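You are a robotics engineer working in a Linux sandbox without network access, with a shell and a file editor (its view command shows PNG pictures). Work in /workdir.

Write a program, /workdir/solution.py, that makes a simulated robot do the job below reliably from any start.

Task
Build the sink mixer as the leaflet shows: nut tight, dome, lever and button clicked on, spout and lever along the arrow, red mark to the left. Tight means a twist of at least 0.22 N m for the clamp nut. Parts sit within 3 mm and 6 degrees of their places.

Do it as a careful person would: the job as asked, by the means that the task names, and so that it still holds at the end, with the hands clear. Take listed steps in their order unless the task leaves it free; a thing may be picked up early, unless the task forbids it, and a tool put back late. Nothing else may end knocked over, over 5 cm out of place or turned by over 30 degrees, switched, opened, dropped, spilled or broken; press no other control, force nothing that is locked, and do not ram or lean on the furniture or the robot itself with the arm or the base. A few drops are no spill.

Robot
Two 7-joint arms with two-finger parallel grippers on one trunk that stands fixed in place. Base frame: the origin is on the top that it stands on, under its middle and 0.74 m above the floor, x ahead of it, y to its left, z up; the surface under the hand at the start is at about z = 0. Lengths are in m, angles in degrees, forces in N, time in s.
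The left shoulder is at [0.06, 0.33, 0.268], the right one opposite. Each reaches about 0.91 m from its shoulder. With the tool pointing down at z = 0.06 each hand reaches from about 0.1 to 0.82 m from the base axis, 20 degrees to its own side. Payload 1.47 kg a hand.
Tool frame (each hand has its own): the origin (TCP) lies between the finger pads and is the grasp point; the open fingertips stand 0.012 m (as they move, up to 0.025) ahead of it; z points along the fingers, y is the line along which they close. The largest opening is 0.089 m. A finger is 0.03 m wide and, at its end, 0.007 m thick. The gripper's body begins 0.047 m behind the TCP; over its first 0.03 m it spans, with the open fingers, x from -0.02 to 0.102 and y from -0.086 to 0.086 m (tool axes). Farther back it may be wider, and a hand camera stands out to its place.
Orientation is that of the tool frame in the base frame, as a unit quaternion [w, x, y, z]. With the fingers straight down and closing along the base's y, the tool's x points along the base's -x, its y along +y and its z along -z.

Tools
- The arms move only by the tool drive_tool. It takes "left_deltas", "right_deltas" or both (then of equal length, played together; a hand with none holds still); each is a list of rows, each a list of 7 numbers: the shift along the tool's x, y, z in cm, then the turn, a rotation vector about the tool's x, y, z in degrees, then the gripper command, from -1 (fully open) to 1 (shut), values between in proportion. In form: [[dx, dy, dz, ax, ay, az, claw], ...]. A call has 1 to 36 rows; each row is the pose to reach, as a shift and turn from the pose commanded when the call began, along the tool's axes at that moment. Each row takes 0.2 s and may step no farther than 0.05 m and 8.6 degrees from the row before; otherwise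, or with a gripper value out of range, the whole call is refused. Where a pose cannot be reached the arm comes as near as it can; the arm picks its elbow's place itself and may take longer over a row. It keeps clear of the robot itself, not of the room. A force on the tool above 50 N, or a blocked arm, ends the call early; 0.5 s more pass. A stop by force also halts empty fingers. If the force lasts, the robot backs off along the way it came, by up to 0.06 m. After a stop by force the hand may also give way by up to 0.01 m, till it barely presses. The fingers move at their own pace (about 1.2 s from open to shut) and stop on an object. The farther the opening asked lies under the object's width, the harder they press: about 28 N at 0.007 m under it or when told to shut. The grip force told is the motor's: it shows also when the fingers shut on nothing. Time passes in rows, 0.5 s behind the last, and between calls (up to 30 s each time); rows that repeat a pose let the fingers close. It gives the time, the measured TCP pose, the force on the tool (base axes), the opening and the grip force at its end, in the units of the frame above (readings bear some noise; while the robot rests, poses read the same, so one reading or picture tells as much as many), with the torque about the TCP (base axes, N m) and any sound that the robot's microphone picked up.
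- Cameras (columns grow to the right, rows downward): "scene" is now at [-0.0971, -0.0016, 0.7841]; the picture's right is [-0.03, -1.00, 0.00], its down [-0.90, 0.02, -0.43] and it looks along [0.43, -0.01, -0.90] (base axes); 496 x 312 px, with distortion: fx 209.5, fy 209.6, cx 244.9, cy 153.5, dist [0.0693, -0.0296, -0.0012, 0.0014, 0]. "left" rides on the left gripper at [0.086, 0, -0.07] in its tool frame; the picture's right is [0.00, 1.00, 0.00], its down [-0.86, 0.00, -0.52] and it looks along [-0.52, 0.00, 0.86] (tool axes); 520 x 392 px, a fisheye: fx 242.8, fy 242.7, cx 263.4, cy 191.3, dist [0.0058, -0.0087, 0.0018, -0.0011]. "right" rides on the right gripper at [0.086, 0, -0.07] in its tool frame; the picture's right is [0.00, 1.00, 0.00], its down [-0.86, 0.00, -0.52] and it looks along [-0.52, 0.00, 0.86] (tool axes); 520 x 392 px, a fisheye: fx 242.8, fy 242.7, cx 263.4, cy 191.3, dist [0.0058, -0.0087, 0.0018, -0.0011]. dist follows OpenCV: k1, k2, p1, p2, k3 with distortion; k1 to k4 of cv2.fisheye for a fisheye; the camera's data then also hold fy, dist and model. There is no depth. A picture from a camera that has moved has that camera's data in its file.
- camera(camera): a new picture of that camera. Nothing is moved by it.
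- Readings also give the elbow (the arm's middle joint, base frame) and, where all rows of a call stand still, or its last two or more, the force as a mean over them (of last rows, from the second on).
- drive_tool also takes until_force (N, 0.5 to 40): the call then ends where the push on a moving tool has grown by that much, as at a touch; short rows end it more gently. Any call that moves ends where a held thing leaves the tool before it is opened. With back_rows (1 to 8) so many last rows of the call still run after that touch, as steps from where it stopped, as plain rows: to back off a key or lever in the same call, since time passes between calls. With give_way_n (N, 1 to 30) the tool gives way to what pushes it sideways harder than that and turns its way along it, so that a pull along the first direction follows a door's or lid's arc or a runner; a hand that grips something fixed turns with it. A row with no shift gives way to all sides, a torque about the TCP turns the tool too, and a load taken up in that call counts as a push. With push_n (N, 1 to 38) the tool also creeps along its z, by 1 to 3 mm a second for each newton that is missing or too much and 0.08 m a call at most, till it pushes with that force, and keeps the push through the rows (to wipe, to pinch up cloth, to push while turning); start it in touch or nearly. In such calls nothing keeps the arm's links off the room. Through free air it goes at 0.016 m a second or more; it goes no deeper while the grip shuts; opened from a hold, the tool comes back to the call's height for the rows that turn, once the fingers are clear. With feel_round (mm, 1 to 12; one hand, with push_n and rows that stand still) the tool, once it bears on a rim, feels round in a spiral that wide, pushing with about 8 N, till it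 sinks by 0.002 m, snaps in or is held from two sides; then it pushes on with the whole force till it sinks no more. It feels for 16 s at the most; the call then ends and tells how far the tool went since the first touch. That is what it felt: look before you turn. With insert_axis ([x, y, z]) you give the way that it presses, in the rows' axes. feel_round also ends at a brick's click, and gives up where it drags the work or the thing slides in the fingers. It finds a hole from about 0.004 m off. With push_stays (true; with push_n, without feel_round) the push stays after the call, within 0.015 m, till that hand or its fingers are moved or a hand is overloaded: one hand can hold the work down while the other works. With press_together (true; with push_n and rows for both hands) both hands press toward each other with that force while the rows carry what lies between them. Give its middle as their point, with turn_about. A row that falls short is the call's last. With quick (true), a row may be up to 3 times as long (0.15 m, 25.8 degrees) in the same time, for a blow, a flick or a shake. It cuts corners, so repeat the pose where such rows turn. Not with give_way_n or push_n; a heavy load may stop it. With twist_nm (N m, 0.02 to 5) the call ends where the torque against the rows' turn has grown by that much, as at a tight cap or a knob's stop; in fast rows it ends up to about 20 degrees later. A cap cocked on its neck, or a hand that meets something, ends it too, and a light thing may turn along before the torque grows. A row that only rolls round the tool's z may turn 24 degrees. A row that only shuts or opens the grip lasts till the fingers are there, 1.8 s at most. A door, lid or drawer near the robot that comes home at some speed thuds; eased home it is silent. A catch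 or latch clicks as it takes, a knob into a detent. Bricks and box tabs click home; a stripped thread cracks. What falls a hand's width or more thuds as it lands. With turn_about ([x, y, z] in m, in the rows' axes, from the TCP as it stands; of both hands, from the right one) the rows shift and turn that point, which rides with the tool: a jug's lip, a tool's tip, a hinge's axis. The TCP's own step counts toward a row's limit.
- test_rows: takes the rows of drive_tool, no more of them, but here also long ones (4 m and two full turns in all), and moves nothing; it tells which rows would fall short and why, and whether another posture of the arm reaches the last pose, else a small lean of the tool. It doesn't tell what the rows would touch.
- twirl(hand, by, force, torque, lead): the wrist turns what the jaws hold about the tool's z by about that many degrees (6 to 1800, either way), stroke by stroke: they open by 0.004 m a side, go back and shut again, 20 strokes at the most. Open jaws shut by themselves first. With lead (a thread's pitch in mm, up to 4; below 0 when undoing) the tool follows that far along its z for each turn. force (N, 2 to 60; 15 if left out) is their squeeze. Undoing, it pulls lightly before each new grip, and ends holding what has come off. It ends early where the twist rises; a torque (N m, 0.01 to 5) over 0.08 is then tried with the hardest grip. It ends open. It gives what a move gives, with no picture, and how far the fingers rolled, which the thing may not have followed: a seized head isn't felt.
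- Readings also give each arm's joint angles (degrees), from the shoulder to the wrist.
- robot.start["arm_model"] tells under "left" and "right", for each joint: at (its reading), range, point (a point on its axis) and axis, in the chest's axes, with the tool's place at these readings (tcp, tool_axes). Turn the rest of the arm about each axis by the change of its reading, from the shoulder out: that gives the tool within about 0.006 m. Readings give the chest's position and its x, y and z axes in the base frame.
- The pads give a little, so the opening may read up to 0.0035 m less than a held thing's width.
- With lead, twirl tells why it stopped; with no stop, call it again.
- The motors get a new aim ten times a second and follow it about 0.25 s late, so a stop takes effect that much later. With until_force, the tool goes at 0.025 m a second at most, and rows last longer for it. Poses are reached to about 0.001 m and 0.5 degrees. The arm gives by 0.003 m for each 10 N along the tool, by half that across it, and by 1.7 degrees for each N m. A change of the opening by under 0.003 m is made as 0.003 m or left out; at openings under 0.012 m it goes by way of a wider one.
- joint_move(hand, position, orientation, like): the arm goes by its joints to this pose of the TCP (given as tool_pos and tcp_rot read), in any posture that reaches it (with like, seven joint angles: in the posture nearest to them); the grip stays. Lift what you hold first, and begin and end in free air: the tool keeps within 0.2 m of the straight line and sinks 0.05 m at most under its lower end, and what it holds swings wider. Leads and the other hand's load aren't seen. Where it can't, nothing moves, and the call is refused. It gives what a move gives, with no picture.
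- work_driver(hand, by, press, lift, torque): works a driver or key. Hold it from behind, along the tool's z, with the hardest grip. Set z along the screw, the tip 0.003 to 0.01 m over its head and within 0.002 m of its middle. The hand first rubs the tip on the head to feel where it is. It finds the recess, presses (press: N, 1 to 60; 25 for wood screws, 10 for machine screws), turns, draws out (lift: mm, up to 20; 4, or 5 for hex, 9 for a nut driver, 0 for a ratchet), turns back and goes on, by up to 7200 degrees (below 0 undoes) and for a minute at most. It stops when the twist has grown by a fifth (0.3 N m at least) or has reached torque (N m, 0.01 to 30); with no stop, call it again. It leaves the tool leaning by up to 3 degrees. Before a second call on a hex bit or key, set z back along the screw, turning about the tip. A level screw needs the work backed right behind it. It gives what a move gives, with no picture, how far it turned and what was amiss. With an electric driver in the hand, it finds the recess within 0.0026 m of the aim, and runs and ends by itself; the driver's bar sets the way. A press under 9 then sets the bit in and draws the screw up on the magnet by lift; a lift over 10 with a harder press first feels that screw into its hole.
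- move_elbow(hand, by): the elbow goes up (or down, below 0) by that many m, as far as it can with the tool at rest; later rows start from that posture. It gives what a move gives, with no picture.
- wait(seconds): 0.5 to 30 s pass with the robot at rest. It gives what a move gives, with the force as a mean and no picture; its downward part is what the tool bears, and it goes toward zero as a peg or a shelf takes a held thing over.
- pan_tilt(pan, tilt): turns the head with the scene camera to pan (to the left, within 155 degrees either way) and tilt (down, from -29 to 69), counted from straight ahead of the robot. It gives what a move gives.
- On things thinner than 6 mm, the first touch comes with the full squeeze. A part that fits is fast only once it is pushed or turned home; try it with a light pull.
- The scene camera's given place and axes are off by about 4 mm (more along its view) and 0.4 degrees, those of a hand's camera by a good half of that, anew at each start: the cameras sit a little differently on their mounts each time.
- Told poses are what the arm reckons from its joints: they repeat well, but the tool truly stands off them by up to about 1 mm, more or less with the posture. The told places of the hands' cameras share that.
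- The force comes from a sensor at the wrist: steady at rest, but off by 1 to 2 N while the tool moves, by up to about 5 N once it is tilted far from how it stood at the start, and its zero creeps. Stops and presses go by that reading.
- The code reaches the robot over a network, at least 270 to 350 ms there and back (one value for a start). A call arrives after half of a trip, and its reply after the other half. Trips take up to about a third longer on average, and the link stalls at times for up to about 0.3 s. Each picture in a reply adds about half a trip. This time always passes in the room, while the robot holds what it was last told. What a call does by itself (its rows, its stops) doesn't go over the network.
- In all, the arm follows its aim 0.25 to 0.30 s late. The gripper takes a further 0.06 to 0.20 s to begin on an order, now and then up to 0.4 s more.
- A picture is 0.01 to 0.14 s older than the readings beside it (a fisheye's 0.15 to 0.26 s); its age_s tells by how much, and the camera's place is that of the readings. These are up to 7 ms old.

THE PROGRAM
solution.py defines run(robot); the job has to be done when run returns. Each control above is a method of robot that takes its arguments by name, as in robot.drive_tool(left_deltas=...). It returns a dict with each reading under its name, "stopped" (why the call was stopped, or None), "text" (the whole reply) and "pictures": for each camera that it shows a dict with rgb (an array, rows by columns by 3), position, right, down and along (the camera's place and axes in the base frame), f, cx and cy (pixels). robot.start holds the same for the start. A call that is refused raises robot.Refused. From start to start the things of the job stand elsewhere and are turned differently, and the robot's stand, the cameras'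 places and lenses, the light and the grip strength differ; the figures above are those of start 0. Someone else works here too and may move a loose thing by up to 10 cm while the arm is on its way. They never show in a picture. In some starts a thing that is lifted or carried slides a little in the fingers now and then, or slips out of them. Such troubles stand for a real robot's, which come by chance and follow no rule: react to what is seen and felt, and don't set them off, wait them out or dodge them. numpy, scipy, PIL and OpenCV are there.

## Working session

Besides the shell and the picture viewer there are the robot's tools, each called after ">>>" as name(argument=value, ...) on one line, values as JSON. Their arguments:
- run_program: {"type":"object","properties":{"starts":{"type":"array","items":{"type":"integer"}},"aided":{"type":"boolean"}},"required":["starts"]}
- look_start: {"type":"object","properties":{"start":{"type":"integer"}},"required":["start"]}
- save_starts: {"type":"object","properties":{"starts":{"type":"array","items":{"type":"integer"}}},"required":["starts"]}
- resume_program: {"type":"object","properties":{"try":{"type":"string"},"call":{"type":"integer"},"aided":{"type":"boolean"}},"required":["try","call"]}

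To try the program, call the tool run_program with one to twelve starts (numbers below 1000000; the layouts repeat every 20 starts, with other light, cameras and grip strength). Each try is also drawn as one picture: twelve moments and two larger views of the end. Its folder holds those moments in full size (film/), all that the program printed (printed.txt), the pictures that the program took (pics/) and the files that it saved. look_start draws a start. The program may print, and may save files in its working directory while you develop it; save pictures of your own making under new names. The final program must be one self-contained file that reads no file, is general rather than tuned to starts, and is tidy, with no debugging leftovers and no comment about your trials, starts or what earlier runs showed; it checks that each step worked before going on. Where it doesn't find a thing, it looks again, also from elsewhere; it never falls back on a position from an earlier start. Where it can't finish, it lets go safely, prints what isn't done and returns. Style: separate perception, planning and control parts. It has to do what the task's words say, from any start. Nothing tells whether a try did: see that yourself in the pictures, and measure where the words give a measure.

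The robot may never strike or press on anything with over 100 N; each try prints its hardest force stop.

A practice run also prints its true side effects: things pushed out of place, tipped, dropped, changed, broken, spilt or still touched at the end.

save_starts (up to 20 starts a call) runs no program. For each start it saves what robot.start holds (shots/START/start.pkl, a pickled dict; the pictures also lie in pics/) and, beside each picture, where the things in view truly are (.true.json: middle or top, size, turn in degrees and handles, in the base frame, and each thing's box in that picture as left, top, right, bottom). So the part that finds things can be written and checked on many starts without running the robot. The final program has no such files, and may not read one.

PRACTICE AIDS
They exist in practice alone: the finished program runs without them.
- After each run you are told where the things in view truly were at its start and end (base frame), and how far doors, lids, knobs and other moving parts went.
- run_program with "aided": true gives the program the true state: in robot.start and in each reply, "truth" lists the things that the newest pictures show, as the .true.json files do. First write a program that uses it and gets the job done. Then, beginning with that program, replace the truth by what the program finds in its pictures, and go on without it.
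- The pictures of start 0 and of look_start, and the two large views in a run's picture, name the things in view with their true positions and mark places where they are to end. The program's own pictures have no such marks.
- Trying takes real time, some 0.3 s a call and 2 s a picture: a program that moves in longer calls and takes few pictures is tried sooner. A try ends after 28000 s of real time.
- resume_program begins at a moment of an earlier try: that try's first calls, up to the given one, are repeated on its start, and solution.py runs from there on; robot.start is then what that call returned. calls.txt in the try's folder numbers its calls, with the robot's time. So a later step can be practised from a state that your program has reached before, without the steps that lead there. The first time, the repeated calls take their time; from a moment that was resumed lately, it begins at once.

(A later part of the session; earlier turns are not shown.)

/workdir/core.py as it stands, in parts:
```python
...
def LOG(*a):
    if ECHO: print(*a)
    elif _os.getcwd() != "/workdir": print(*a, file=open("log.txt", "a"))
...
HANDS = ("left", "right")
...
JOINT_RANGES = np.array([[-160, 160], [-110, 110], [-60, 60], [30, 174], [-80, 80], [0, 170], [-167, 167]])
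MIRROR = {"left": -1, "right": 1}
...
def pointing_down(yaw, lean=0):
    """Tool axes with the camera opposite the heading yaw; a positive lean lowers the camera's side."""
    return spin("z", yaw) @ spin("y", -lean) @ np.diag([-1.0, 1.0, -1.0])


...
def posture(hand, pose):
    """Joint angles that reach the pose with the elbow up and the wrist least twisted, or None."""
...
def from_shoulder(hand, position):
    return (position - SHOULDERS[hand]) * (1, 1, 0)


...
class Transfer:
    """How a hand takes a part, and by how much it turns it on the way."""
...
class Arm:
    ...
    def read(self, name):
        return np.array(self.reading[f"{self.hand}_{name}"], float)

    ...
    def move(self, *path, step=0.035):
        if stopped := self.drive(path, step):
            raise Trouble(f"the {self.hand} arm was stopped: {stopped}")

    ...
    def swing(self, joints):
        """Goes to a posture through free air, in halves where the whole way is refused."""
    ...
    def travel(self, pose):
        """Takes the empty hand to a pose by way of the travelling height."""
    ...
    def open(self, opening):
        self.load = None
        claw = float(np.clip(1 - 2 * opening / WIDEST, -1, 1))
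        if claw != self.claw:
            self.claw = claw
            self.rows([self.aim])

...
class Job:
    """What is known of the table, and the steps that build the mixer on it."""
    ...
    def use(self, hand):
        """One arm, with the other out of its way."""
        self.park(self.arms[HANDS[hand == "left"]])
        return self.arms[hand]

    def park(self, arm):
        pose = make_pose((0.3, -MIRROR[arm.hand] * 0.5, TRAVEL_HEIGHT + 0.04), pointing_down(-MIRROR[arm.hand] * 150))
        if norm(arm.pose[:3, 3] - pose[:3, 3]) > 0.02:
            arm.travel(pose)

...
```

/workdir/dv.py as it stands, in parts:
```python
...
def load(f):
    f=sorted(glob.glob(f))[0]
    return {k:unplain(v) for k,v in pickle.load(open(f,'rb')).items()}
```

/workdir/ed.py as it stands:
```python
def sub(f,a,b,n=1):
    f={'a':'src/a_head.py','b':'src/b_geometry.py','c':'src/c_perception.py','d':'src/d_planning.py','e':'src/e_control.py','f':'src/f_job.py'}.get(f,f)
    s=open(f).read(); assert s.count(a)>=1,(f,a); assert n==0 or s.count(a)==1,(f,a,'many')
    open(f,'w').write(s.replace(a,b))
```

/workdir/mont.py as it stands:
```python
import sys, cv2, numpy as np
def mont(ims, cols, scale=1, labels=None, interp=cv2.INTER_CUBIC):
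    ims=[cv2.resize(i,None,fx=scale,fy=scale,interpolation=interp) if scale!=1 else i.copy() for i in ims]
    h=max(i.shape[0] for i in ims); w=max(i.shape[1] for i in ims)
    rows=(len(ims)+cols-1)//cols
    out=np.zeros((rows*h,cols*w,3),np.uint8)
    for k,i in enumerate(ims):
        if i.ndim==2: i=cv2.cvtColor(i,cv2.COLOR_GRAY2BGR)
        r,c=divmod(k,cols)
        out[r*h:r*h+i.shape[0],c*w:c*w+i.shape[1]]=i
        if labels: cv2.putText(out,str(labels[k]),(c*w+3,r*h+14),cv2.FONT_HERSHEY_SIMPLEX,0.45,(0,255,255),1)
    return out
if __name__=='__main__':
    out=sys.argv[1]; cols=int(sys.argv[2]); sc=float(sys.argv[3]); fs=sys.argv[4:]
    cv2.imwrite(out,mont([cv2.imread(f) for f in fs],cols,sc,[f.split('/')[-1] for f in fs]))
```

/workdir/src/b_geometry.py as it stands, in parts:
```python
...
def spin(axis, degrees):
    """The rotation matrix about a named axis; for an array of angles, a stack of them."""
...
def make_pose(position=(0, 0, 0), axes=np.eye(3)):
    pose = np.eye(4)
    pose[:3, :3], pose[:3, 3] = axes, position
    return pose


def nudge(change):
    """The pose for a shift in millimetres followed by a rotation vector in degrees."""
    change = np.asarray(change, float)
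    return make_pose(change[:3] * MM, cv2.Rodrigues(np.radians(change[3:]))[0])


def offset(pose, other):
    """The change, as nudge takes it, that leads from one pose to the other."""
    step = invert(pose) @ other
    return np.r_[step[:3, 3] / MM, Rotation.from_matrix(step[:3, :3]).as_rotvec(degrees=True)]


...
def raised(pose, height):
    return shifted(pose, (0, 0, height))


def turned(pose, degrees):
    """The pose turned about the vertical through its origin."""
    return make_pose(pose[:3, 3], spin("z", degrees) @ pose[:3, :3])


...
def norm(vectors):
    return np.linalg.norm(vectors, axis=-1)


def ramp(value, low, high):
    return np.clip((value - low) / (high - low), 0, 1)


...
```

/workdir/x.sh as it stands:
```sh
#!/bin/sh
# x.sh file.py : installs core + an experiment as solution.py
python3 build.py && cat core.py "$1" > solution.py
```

View /workdir/v/show.png

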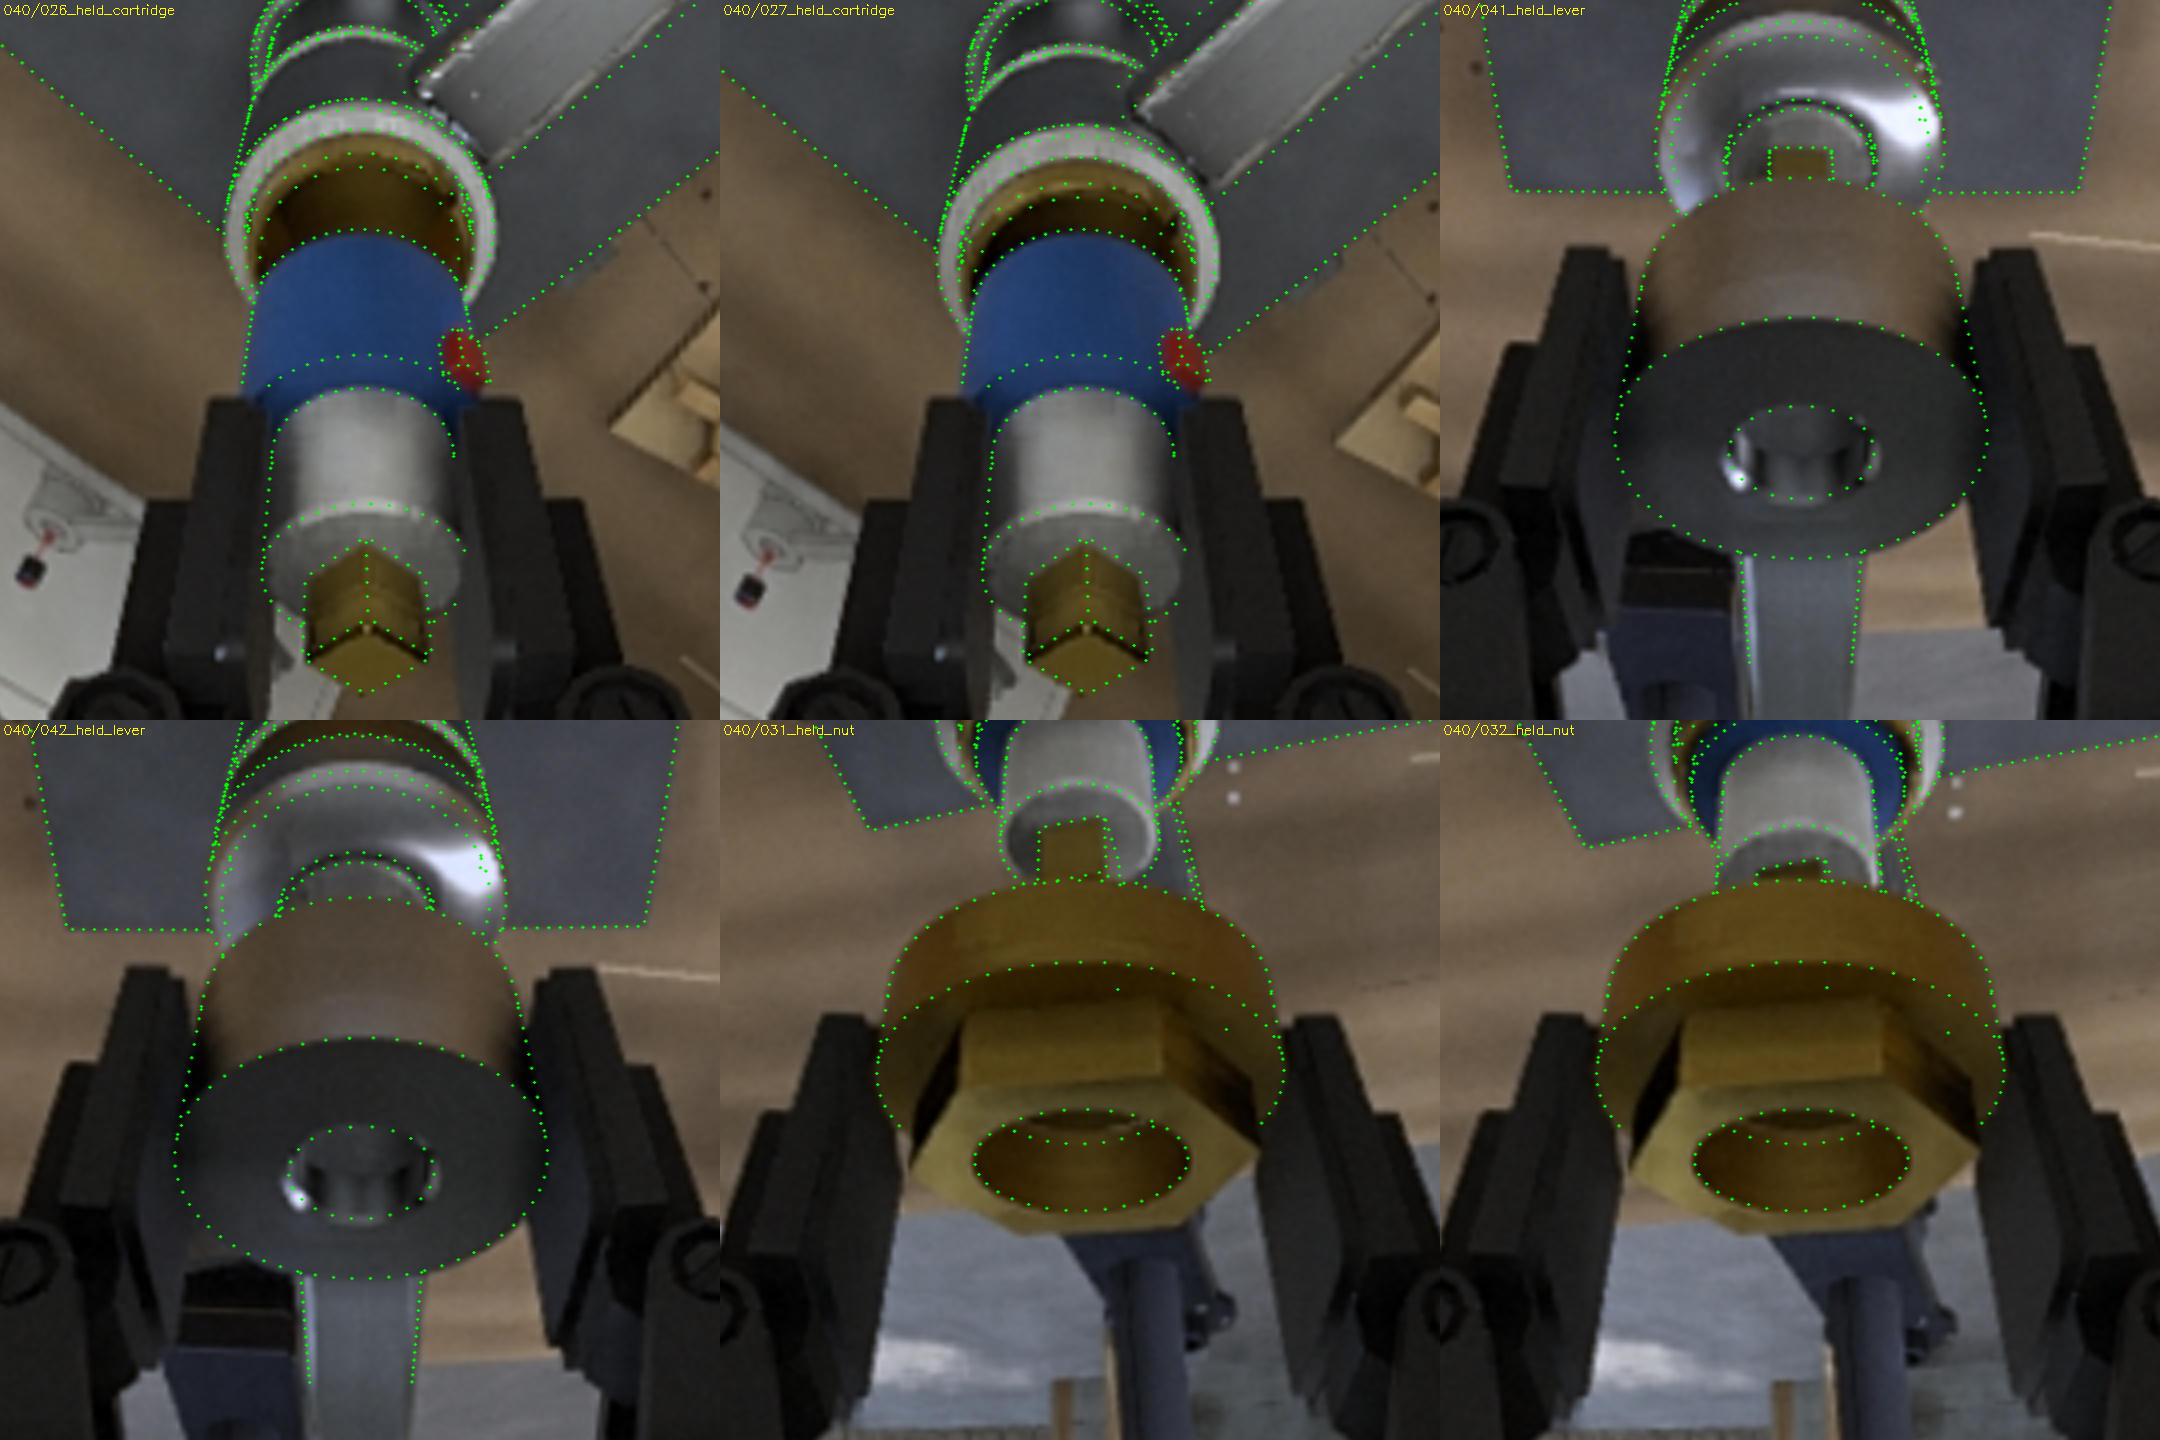

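```bash
cd /workdir; cat > x1.py <<'EOF'

def run(robot):
    job = Job(robot); arm = job.use("left")
    def test(path):
        rows = [[*(offset(arm.aim, pose) * (0.1, 0.1, 0.1, 1, 1, 1)).tolist(), arm.claw] for pose in path]
        r = robot.test_rows(left_deltas=rows); LOG("TEST", {k: v for k, v in r.items() if k != "pictures"})
    arm.travel(make_pose((0.118, -0.144, 0.28), pointing_down(-135)))
    test([raised(arm.aim, -0.25)])
    test([raised(arm.aim, 0.02), make_pose((0.36, 0, 0.2), pointing_down(-135))])
    test([turned(arm.aim, a) for a in (100, 200, 300)])
    test([turned(arm.aim, -a) for a in (100, 200, 300)])
    job.park(arm)
    for hand, s in (("left", 1), ("right", -1)):
        for roll in (0, 90, 180, 270):
            for x, z in ((0.42, 0.33), (0.5, 0.35), (0.35, 0.35)):
                pose = make_pose((x, s * 0.02, z), spin("x", -s * 90) @ pointing_down(roll))
                LOG("POST", hand, roll, x, z, posture(hand, pose))
    for hand, s, roll in (("left", 1, 180), ("right", -1, 90)):
        pose = make_pose((0.42, s * 0.1, 0.33), spin("x", -s * 90) @ pointing_down(roll))
        try:
            job.arms[hand].swing(posture(hand, pose)); LOG("Q", job.arms[hand].read("joint angles"))
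        except Exception as e: LOG("EX", e)
    try:
        for hand in HANDS:
            a = job.arms[hand]; a.open(0.07); a.move(a.aim @ nudge((0, 0, 75, 0, 0, 0)))
        for k in range(5): a.move(a.aim @ nudge((0, 0, 5, 0, 0, 0)))
    except Exception as e: LOG("EX", e)
EOF
./x.sh x1.py
```

```text
(no output)
```

>>> run_program(starts=[0])

```text
start 0: the program crashed; ended at 16 s after 12 calls; force stops 0; side effects: none; picture: runs/041_start0/film.png
truly, at the start (base frame, m): base ring middle [0.189, 0.269, 0.005], turned 114.0 degrees; slip ring middle [0.324, 0.41, 0.021], turned -75.0 degrees; swivel spout middle [0.495, 0.35, 0.021], turned -177.0 degrees; slip ring middle [0.347, 0.323, 0.021], turned -75.0 degrees; tap cartridge middle [0.241, -0.167, 0.033], turned -170.0 degrees; clamp nut middle [0.318, -0.307, 0.011], turned -8.0 degrees; dome cover middle [0.119, -0.143, 0.008], turned -8.0 degrees; tap lever middle [0.379, -0.15, 0.014], turned -106.0 degrees; index button middle [0.314, -0.24, 0.008], turned 18.0 degrees; mixer leaflet middle [0.662, 0.045, 0.133], turned -91.0 degrees; ring rest middle [0.335, 0.367, 0.012], turned -75.0 degrees
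truly, at the end (base frame, m): base ring middle [0.189, 0.269, 0.005], turned 114.0 degrees; slip ring middle [0.324, 0.41, 0.021], turned -75.0 degrees; swivel spout middle [0.495, 0.35, 0.021], turned -177.0 degrees; slip ring middle [0.347, 0.323, 0.021], turned -75.0 degrees; tap cartridge middle [0.241, -0.167, 0.033], turned -170.0 degrees; clamp nut middle [0.318, -0.307, 0.011], turned -8.0 degrees; dome cover middle [0.119, -0.143, 0.008], turned -8.0 degrees; tap lever middle [0.379, -0.15, 0.014], turned -106.0 degrees; index button middle [0.314, -0.24, 0.008], turned 18.0 degrees
Traceback (most recent call last):
  File "solution.py", line 1428, in run
    arm.travel(make_pose((0.118, -0.144, 0.28), pointing_down(-135)))
    ~~~~~~~~~~^^^^^^^^^^^^^^^^^^^^^^^^^^^^^^^^^^^^^^^^^^^^^^^^^^^^^^^
  File "solution.py", line 1051, in travel
    self.swing(joints)
    ~~~~~~~~~~^^^^^^^^
  File "solution.py", line 1039, in swing
    return self.swing(joints)
           ~~~~~~~~~~^^^^^^^^
  File "solution.py", line 1039, in swing
    return self.swing(joints)
           ~~~~~~~~~~^^^^^^^^
  File "solution.py", line 1039, in swing
    return self.swing(joints)
           ~~~~~~~~~~^^^^^^^^
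  File "solution.py", line 1037, in swing
    raise Trouble(f"the {self.hand} arm found no way to its next posture") from None
<run_path>.Trouble: the left arm found no way to its next posture
```

```bash
cd /workdir; grep -v "POST right" runs/041*/log.txt | cut -c1-600
```

```text
   r joint 3.3 [ 305.4 -502.9  320.1] w 0.0887 F [ 0.1  0.2 -0.2]  
   l joint 7.4 [279.  -13.3 349.6] w 0.0887 F [0.1 0.4 0.4]  
   l joint 10.1 [207.7 -88.3 316.2] w 0.0887 F [0.1 0.2 0. ]  
   l joint 12.2 [ 165.6 -119.   297.9] w 0.0887 F [-0.1  0.2  0.1]  
   l joint 14.0 [ 141.9 -132.9  289.2] w 0.0887 F [-0.3 -0.3  0.2]  
   l joint 15.6 [ 130.5 -139.2  284.9] w 0.0887 F [ 0.2 -0.5  0.4]  
```

```bash
cd /workdir; sed -i 's/(0.118, -0.144, 0.28)/(0.17, -0.10, 0.28)/; s/test(\[raised(arm.aim, -0.25)\])/test([raised(arm.aim, -0.25), shifted(arm.aim, (-0.06, -0.06, -0.25))])/' x1.py; ./x.sh x1.py
```

```text
(no output)
```

>>> run_program(starts=[0])

```text
start 0: the program ran to its end; ended at 29 s after 16 calls; force stops 0; side effects: none; picture: runs/042_start0/film.png
truly, at the start (base frame, m): base ring middle [0.189, 0.269, 0.005], turned 114.0 degrees; slip ring middle [0.324, 0.41, 0.021], turned -75.0 degrees; swivel spout middle [0.495, 0.35, 0.021], turned -177.0 degrees; slip ring middle [0.347, 0.323, 0.021], turned -75.0 degrees; tap cartridge middle [0.241, -0.167, 0.033], turned -170.0 degrees; clamp nut middle [0.318, -0.307, 0.011], turned -8.0 degrees; dome cover middle [0.119, -0.143, 0.008], turned -8.0 degrees; tap lever middle [0.379, -0.15, 0.014], turned -106.0 degrees; index button middle [0.314, -0.24, 0.008], turned 18.0 degrees; mixer leaflet middle [0.662, 0.045, 0.133], turned -91.0 degrees; ring rest middle [0.335, 0.367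, 0.012], turned -75.0 degrees
truly, at the end (base frame, m): base ring middle [0.189, 0.269, 0.005], turned 114.0 degrees; slip ring middle [0.324, 0.41, 0.021], turned -75.0 degrees; swivel spout middle [0.495, 0.35, 0.021], turned -177.0 degrees; slip ring middle [0.347, 0.323, 0.021], turned -75.0 degrees; tap cartridge middle [0.241, -0.167, 0.033], turned -170.0 degrees; clamp nut middle [0.318, -0.307, 0.011], turned -8.0 degrees; dome cover middle [0.119, -0.143, 0.008], turned -8.0 degrees; tap lever middle [0.379, -0.15, 0.014], turned -106.0 degrees; index button middle [0.314, -0.24, 0.008], turned 18.0 degrees; ring rest middle [0.335, 0.367, 0.012], turned -75.0 degrees
```

```bash
cd /workdir; grep -v "POST right" runs/042*/log.txt | cut -c1-700
```

```text
   r joint 3.3 [ 305.4 -502.9  320.1] w 0.0887 F [ 0.1  0.2 -0.2]  
   l joint 9.5 [ 170.1 -100.   280. ] w 0.0887 F [0.  0.  0.1]  
TEST {'stopped': None, 'text': 'left hand would fall short: row 2 (row 2: the arm would meet the other arm; short by 0.005 m and 0.0 degrees; no clear posture reaches the last pose from here; it does with the tool turned by [0.0, -15.0, 0.0] degrees about the base axes)', 'left hand would fall short': 'row 2 (row 2: the arm would meet the other arm; short by 0.005 m and 0.0 degrees; no clear posture reaches the last pose from here; it does with the tool turned by [0.0, -15.0, 0.0] degrees about the base axes)'}
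TEST {'stopped': None, 'text': 'every row is in reach', 'every row is in reach': ''}
TEST {'stopped': None, 'text': "left hand would fall short: row 1 (row 1: the arm would meet the robot's body; short by 0.0 m and 3.0 degrees; another posture of the arm reaches the last pose)", 'left hand would fall short': "row 1 (row 1: the arm would meet the robot's body; short by 0.0 m and 3.0 degrees; another posture of the arm reaches the last pose)"}
TEST {'stopped': None, 'text': "left hand would fall short: row 2, 3 (row 2: the arm would meet the robot's body; short by 0.0 m and 64.0 degrees; another posture of the arm reaches the last pose)", 'left hand would fall short': "row 2, 3 (row 2: the arm would meet the robot's body; short by 0.0 m and 64.0 degrees; another posture of the arm reaches the last pose)"}
   l joint 15.6 [304.5 503.4 319.9] w 0.0887 F [-0.3  0.1  0.3]  
POST left 0 0.42 0.33 None
POST left 0 0.5 0.35 None
POST left 0 0.35 0.35 [ 91.98 -59.5  -59.09 154.36  75.09  25.59 142.  ]
POST left 90 0.42 0.33 None
POST left 90 0.5 0.35 None
POST left 90 0.35 0.35 [  91.98  -59.5   -59.09  154.36   75.09   25.59 -128.  ]
POST left 180 0.42 0.33 None
POST left 180 0.5 0.35 None
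POST left 180 0.35 0.35 [ 91.98 -59.5  -59.09 154.36  75.09  25.59 -38.  ]
POST left 270 0.42 0.33 None
POST left 270 0.5 0.35 None
POST left 270 0.35 0.35 [ 91.98 -59.5  -59.09 154.36  75.09  25.59  52.  ]
EX 'NoneType' object is not subscriptable
EX 'NoneType' object is not subscriptable
   l drive 17.1 [304.8 503.2 319.9] w 0.0699 F [-0.3  0.   0.3]  
   l drive 18.9 [304.6 503.5 244.5] w 0.0699 F [-0.2  0.1  0.9]  
   r drive 20.4 [ 305.4 -502.8  320. ] w 0.0699 F [ 0.   0.2 -0.1]  
   r drive 22.1 [ 304.5 -503.6  244.8] w 0.0699 F [-0.1 -0.1  0. ]  
   r drive 23.4 [ 304.4 -503.6  240.1] w 0.0699 F [ 0.   0.  -0.1]  
   r drive 24.7 [ 304.7 -503.7  234.9] w 0.0699 F [ 0.  -0.1 -0.2]  
   r drive 26.0 [ 304.9 -503.8  229.8] w 0.0699 F [-0.1 -0.1  0.1]  
   r drive 27.3 [ 305.1 -502.9  224.8] w 0.0699 F [ 0.   0.1 -0.3]  
   r drive 28.6 [ 304.4 -503.8  219.8] w 0.0699 F [ 0.   0.1 -0.3]  
```

```bash
cd /workdir; cat > t1.py <<'EOF'
from dv import *
import core
s=pickle.load(open('shots/0/start.pkl','rb'))
for h in HANDS: print([j['range'] for j in s['arm_model'][h]['joints']] if 'joints' in s['arm_model'][h] else s['arm_model'][h])
core.JOINT_RANGES[:]=[[-160, 160], [-110, 110], [-120, 120], [30, 174], [-120, 120], [0, 170], [-167, 167]]
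for th in (90,75,60,45):
  for x,z in ((0.3,0.33),(0.36,0.33),(0.42,0.33),(0.5,0.33),(0.36,0.42)):
    print(th,x,z,posture('left',make_pose((x,0.02,z),spin('x',-th)@pointing_down(180))),posture('left',make_pose((x,0.02+.12*np.sin(np.radians(th)),z+.12*np.cos(np.radians(th))),spin('x',-th)@pointing_down(180))))
EOF
python3 t1.py
```

```text
{'at': [60.75, -29.38, -22.57, 116.71, -10.89, 90.77, -139.32], 'range': [[-175.0, 175.0], [-116.0, 118.0], [-175.0, 175.0], [-3.0, 181.0], [-175.0, 175.0], [-95.0, 178.0], [-175.0, 175.0]], 'point': [[0.06, 0.33, 0.0], [0.06, 0.33, 0.0], [-0.0102, 0.4554, 0.2554], [0.028, 0.4284, 0.2791], [0.2964, 0.2168, 0.3597], [0.2964, 0.2168, 0.3597], [0.354, 0.1673, 0.2626]], 'axis': [[0.0, 0.0, -1.0], [0.8725, 0.4886, 0.0], [0.2397, -0.428, -0.8714], [0.6422, 0.743, -0.1883], [-0.7581, 0.652, -0.013], [0.652, 0.7582, 0.0006], [0.0, -0.0008, 1.0]], 'slides': [False, False, False, False, False, False, False], 'tcp': [0.354, 0.1675, 0.1129], 'tool_axes': [[-1.0, 0.0003, 0.0], [0.0003, 1.0, 0.0008], [0.0, 0.0008, -1.0]]}
{'at': [83.14, -28.03, -49.11, 119.39, -21.21, 80.51, -138.74], 'range': [[-175.0, 175.0], [-116.0, 118.0], [-175.0, 175.0], [-3.0, 181.0], [-175.0, 175.0], [-95.0, 178.0], [-175.0, 175.0]], 'point': [[0.06, -0.33, 0.0], [0.06, -0.33, 0.0], [0.0435, -0.4667, 0.2587], [0.0866, -0.4413, 0.2748], [0.368, -0.2318, 0.2895], [0.368, -0.2318, 0.2895], [0.4252, -0.1818, 0.1925]], 'axis': [[0.0, 0.0, 1.0], [-0.9928, 0.1195, 0.0], [-0.0561, -0.4666, 0.8827], [-0.5702, 0.7407, 0.3553], [0.7417, 0.6501, -0.1652], [-0.6594, 0.7518, -0.0016], [0.0008, -0.0015, -1.0]], 'slides': [False, False, False, False, False, False, False], 'tcp': [0.4253, -0.182, 0.0427], 'tool_axes': [[-1.0, 0.0001, -0.0008], [0.0001, 1.0, -0.0015], [0.0008, -0.0015, -1.0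]]}
90 0.3 0.33 [ 99.23 -85.74 -65.84 169.74  34.51   0.13 -10.  ] [ 61.23 -96.74 -77.06 171.88   0.7   37.59  14.  ]
90 0.36 0.33 [103.96 -87.21 -78.78 160.71  -0.44   5.07  12.  ] [ 75.12 -93.27 -78.83 161.02  -0.45  34.2   12.  ]
90 0.42 0.33 [109.4  -86.81 -80.84 149.37  -0.31  10.98  10.  ] [ 86.13 -90.84 -80.29 149.63  -0.31  34.33  10.  ]
90 0.5 0.33 [117.49 -86.27 -82.89 133.13   0.03  19.15   8.  ] [ 98.99 -88.72 -82.08 133.35   0.03  37.57   8.  ]
90 0.36 0.42 [105.08 -82.22 -63.89 155.01   1.18   8.07  26.  ] [ 81.45 -93.6  -63.24 155.29   1.18  33.96  26.  ]
75 0.3 0.33 [ 93.2  -73.15 -60.49 167.23   0.4    9.19  30.  ] [ 66.91 -89.19 -56.42 164.67   0.38  42.19  30.  ]
75 0.36 0.33 [ 99.36 -70.66 -67.41 157.01   1.43  13.06  24.  ] [ 76.11 -80.84 -61.91 154.9    1.38  39.86  24.  ]
75 0.42 0.33 [106.33 -70.04 -73.85 146.05  -0.99  17.62  22.  ] [ 86.21 -77.14 -67.85 144.23  -0.97  39.98  22.  ]
75 0.5 0.33 [115.9  -69.15 -80.48 130.09  -0.46  24.62  18.  ] [ 98.73 -72.84 -74.73 128.49  -0.46  42.86  18.  ]
75 0.36 0.42 [ 98.59 -68.37 -55.33 148.47   1.53  21.05  36.  ] [ 82.01 -79.8  -51.13 144.78   1.46  44.33  36.  ]
60 0.3 0.33 [ 87.2  -61.47 -47.31 160.05   1.41  22.76  40.  ] [ 70.98 -76.23 -41.77 153.71   1.26  50.19  40.  ]
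60 0.36 0.33 [ 94.13 -57.06 -57.15 150.68   1.13  24.76  34.  ] [ 77.27 -67.85 -49.59 145.11   1.05  48.73  34.  ]
60 0.42 0.33 [102.56 -54.59 -66.7  140.29   0.14  27.85  30.  ] [ 85.86 -62.07 -57.9  135.26   0.13  48.91  30.  ]
60 0.5 0.33 [114.99 -53.45 -78.53 124.76  -0.87  33.43  26.  ] [ -4.7   -6.83   4.76 115.05  61.82  81.12 -16.  ]
60 0.36 0.42 [ 94.28 -56.97 -48.56 139.66  -0.41  35.61  44.  ] [ 83.76 -66.06 -43.39 131.5   -0.38  56.72  44.  ]
45 0.3 0.33 [ 83.4  -51.3  -38.01 150.79  -0.5   37.19  48.  ] [ 74.45 -62.05 -32.9  140.5   -0.44  60.56  48.  ]
45 0.36 0.33 [ 88.68 -44.46 -47.75 142.26   1.66  38.08  40.  ] [ 77.14 -52.92 -40.61 132.74   1.51  59.7   40.  ]
45 0.42 0.33 [ 21.77 -16.25   3.19 128.72  50.9   57.24   0.  ] [ 13.37 -22.18  -2.7  120.27  44.52  76.49   2.  ]
45 0.5 0.33 [ 28.1   -1.97  -7.28 113.92  49.37  60.09  -2.  ] [ 16.59  -6.92  -7.9  105.65  44.72  77.52   0.  ]
45 0.36 0.42 [ 88.7  -43.83 -41.87 129.18   1.89  50.59  46.  ] [ 84.93 -50.38 -38.85 116.14  -0.69  70.39  48.  ]
```

```bash
cd /workdir; python3 - <<'EOF'
from ed import sub
# ---- planning
sub('d',"[-160, 160], [-110, 110], [-60, 60], [30, 174], [-80, 80], [0, 170], [-167, 167]","[-160, 160], [-110, 110], [-110, 110], [30, 174], [-110, 110], [0, 170], [-167, 167]")
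sub('d',"return joints[np.argmin(abs(joints[:, 2]) + abs(joints[:, 4]))] if len(joints) else None","return joints[np.argmin(abs(joints[:, 2]) + 0.8 * abs(joints[:, 4]))] if len(joints) else None")
sub('d',"return 4 * ramp(worst[6], 140, 167) + 3 * ramp(worst[3], 160, 174) + worst[4] / 20 + worst[2] / 30",
"return 4 * ramp(worst[6], 140, 167) + 3 * ramp(worst[3], 160, 174) + ((worst[[2, 4]] / 30) ** 2).sum()")
sub('d','''def stage_over(''','''def remoteness(hand, position):
    """A cost for working at this place with this hand: far from its shoulder, or near the other arm."""
    other = norm(from_shoulder(HANDS[hand == "left"], position))
    return 6 * norm(from_shoulder(hand, position)) + 30 * ramp(other, 0.3, 0.2)


def stage_over(''')
sub('d','''                for side in HANDS:
                    far = 6 * norm(from_shoulder(side, pose[:3, 3])) + 40 * max(0, MIRROR[side] * pose[1, 3] - 0.1)
                    found.append(Transfer(side, grip, width, width + room, cost + cramped + far + 6 * ramp(gap, 0.012, 0.002)))
''','''                cost += cramped + 6 * ramp(gap, 0.012, 0.002)
                found += [Transfer(side, grip, width, width + room, cost + remoteness(side, pose[:3, 3]))
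                          for side in HANDS]
''')
EOF
python3 build.py; cat t_plan.py; time python3 t_plan.py 2>&1 | tail -32 | cut -c1-250
```

```text
from dv import *
import time,core,sys
BOD={0:(360,50),1:(360,-50),2:(360,50),3:(310,-50),5:(360,0),6:(310,-50),7:(360,-100),9:(360,0),12:(360,-50),13:(310,50),16:(360,-50),19:(360,100),4:(360,0)}
for d in SURV[:13]:
    n=int(d.split('start')[1])%20; TT=truth_of(d); T=[t for t in map(true_thing,TT) if t]
    body=Thing(BODY,at(BOD[n][0]/1000,BOD[n][1]/1000,0,180))
    t=[t for t in TT if t['name']=='mixer leaflet'][0]; a=at(*t['centre'][:2],0,t['yaw']+90)
    leaf=Thing(LEAFLET,a@make_pose((-0.0965,0,0),spin('x',90)))
    fixed=[body,Thing(PLATE_TABS,body.pose),leaf,find_rest([t for t in T if t.model is SLIP_RING]),*ROBOT_FIXTURES]
    out=f'{n:2d}'; t0=time.time()
    for part in PARTS:
        th=[t for t in T if t.model is part.model][0]; T.remove(th)
        ob=Obstacles(T+fixed); goal=raised(body.pose,max(part.seat,0.12) if part.slides else part.seat)
        p=plan_transfer(part,th,goal,ob)
        if p is None: out+=f' |{part.model.name[:4]} NONE'
        else:
            g=th.pose@p.grip
            out+=f" |{part.model.name[:4]} {p.hand[0]} y{heading(-p.grip[:,0]):.0f} l{np.degrees(np.arcsin(-g[2,0])):.0f} t{p.turn:.0f}{' n' if p.opening<p.width+0.01 else ''} c{p.cost:.0f}"
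        fixed.append(Thing(part.model,raised(body.pose,part.home)))
    print(out,f'{time.time()-t0:.0f}s',flush=True)
 0 |base l y150 l25 t0 c9 |slip l y-90 l-0 t0 c3 |spou l y-0 l-0 t87 c4 |slip l y-90 l-0 t0 c3 |cart r y180 l-0 t80 c6 |nut r y-120 l-0 t0 c4 |dome r y-15 l25 t0 c7 |leve r y-0 l-0 t16 c3 |butt r y-30 l-0 t-108 c5 18s
 1 |base r y15 l-0 t0 c4 |slip l y-90 l15 t45 c8 |spou l y-0 l-0 t-81 c4 |slip l y-90 l-0 t0 c3 |cart l y180 l-0 t-171 c6 |nut r y60 l15 t0 c8 |dome r y-120 l-0 t0 c5 |leve r y-0 l-0 t-75 c4 |butt r y-30 l-0 t93 c3 22s
 2 |base r y-30 l-0 t0 c4 |slip l y-90 l-0 t0 c4 |spou l y-0 l-0 t-155 c5 |slip l y-90 l-0 t0 c7 |cart l y180 l-0 t3 c7 |nut r y-45 l-0 t0 c3 |dome l y-0 l-0 t0 c3 |leve r y-0 l-0 t10 c4 |butt r y-30 l-0 t-95 c5 20s
 3 |base l y-105 l25 t0 c12 |slip l y-90 l-0 t0 c5 |spou r y-0 l-0 t90 c5 |slip l y-90 l-0 t0 c3 |cart r y105 l-0 t-81 c12 |nut r y15 l25 t0 c11 |dome r y135 l-0 t0 c3 |leve r y-0 l-0 t-79 c4 |butt r y-15 l-0 t-150 c5 18s
 5 |base l y105 l-0 t0 c3 |slip l y-75 l25 t0 c11 |spou l y-0 l-0 t72 c5 |slip l y-90 l15 t0 c8 |cart r y180 l-15 t1 c8 |nut r y-165 l15 t0 c7 |dome NONE |leve r y-0 l-0 t-164 c12 |butt r y180 l-0 t52 c3 23s
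 6 |base l y135 l15 t0 c5 |slip l y-75 l15 t0 c8 |spou r y-0 l-0 t-98 c5 |slip l y-90 l-0 t90 c5 |cart r y-75 l15 t-164 c14 |nut r y-75 l25 t0 c9 |dome l y135 l-0 t0 c4 |leve r y-0 l-0 t-111 c4 |butt r y-0 l15 t20 c6 22s
 7 |base l y-60 l-0 t0 c3 |slip l y-75 l25 t0 c8 |spou l y-0 l-0 t-102 c4 |slip l y-90 l-0 t0 c3 |cart r y-120 l25 t-306 c30 |nut r y15 l15 t0 c5 |dome r y-120 l15 t0 c6 |leve r y15 l-0 t-28 c5 |butt r y90 l15 t97 c7 21s
 9 |base r y-120 l-0 t0 c3 |slip l y-90 l-0 t0 c3 |spou l y-0 l-0 t19 c4 |slip r y90 l-0 t-45 c5 |cart l y-150 l-0 t-52 c8 |nut r y120 l25 t0 c7 |dome r y-75 l-0 t45 c3 |leve r y30 l-0 t169 c9 |butt r y-30 l-0 t-93 c5 16s
12 |base r y-120 l-0 t0 c2 |slip l y-90 l-0 t0 c3 |spou l y-0 l-0 t112 c4 |slip l y-90 l-0 t0 c3 |cart l y-165 l-0 t-154 c6 |nut r y-15 l15 t0 c6 |dome r y135 l-0 t0 c3 |leve r y-0 l-0 t90 c3 |butt r y-45 l15 t-93 c7 15s
13 |base l y180 l15 t45 c7 |slip l y90 l-0 t0 c3 |spou l y-0 l-0 t-99 c4 |slip l y-90 l-0 t0 c4 |cart NONE |nut r y-165 l25 t0 c10 |dome r y-75 l-0 t0 c3 |leve l y30 l-0 t154 c9 |butt r y90 l15 t68 c7 18s
16 |base l y-15 l-0 t0 c3 |slip l y-90 l-0 t0 c4 |spou l y-0 l-0 t-81 c4 |slip l y-90 l-0 t0 c2 |cart r y180 l-0 t108 c5 |nut r y-135 l15 t0 c6 |dome r y-75 l-0 t0 c4 |leve r y15 l-0 t150 c5 |butt r y-15 l-0 t34 c3 14s
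19 |base l y-30 l-0 t0 c3 |slip l y45 l15 t0 c8 |spou l y-0 l-0 t-114 c5 |slip l y30 l25 t0 c11 |cart r y180 l-0 t255 c6 |nut r y165 l15 t0 c9 |dome r y150 l-0 t0 c2 |leve r y-0 l-0 t-99 c5 |butt r y180 l-0 t125 c4 20s
 4 |base r y-75 l25 t0 c8 |slip l y30 l15 t-45 c9 |spou l y-0 l-0 t-80 c5 |slip l y-30 l15 t0 c8 |cart l y180 l-0 t-208 c6 |nut r y-90 l25 t0 c9 |dome r y60 l25 t0 c8 |leve r y-0 l-0 t-121 c4 |butt r y165 l15 t172 c9 24s
real	4m11.066s
user	4m4.553s
sys	0m0.414s
```

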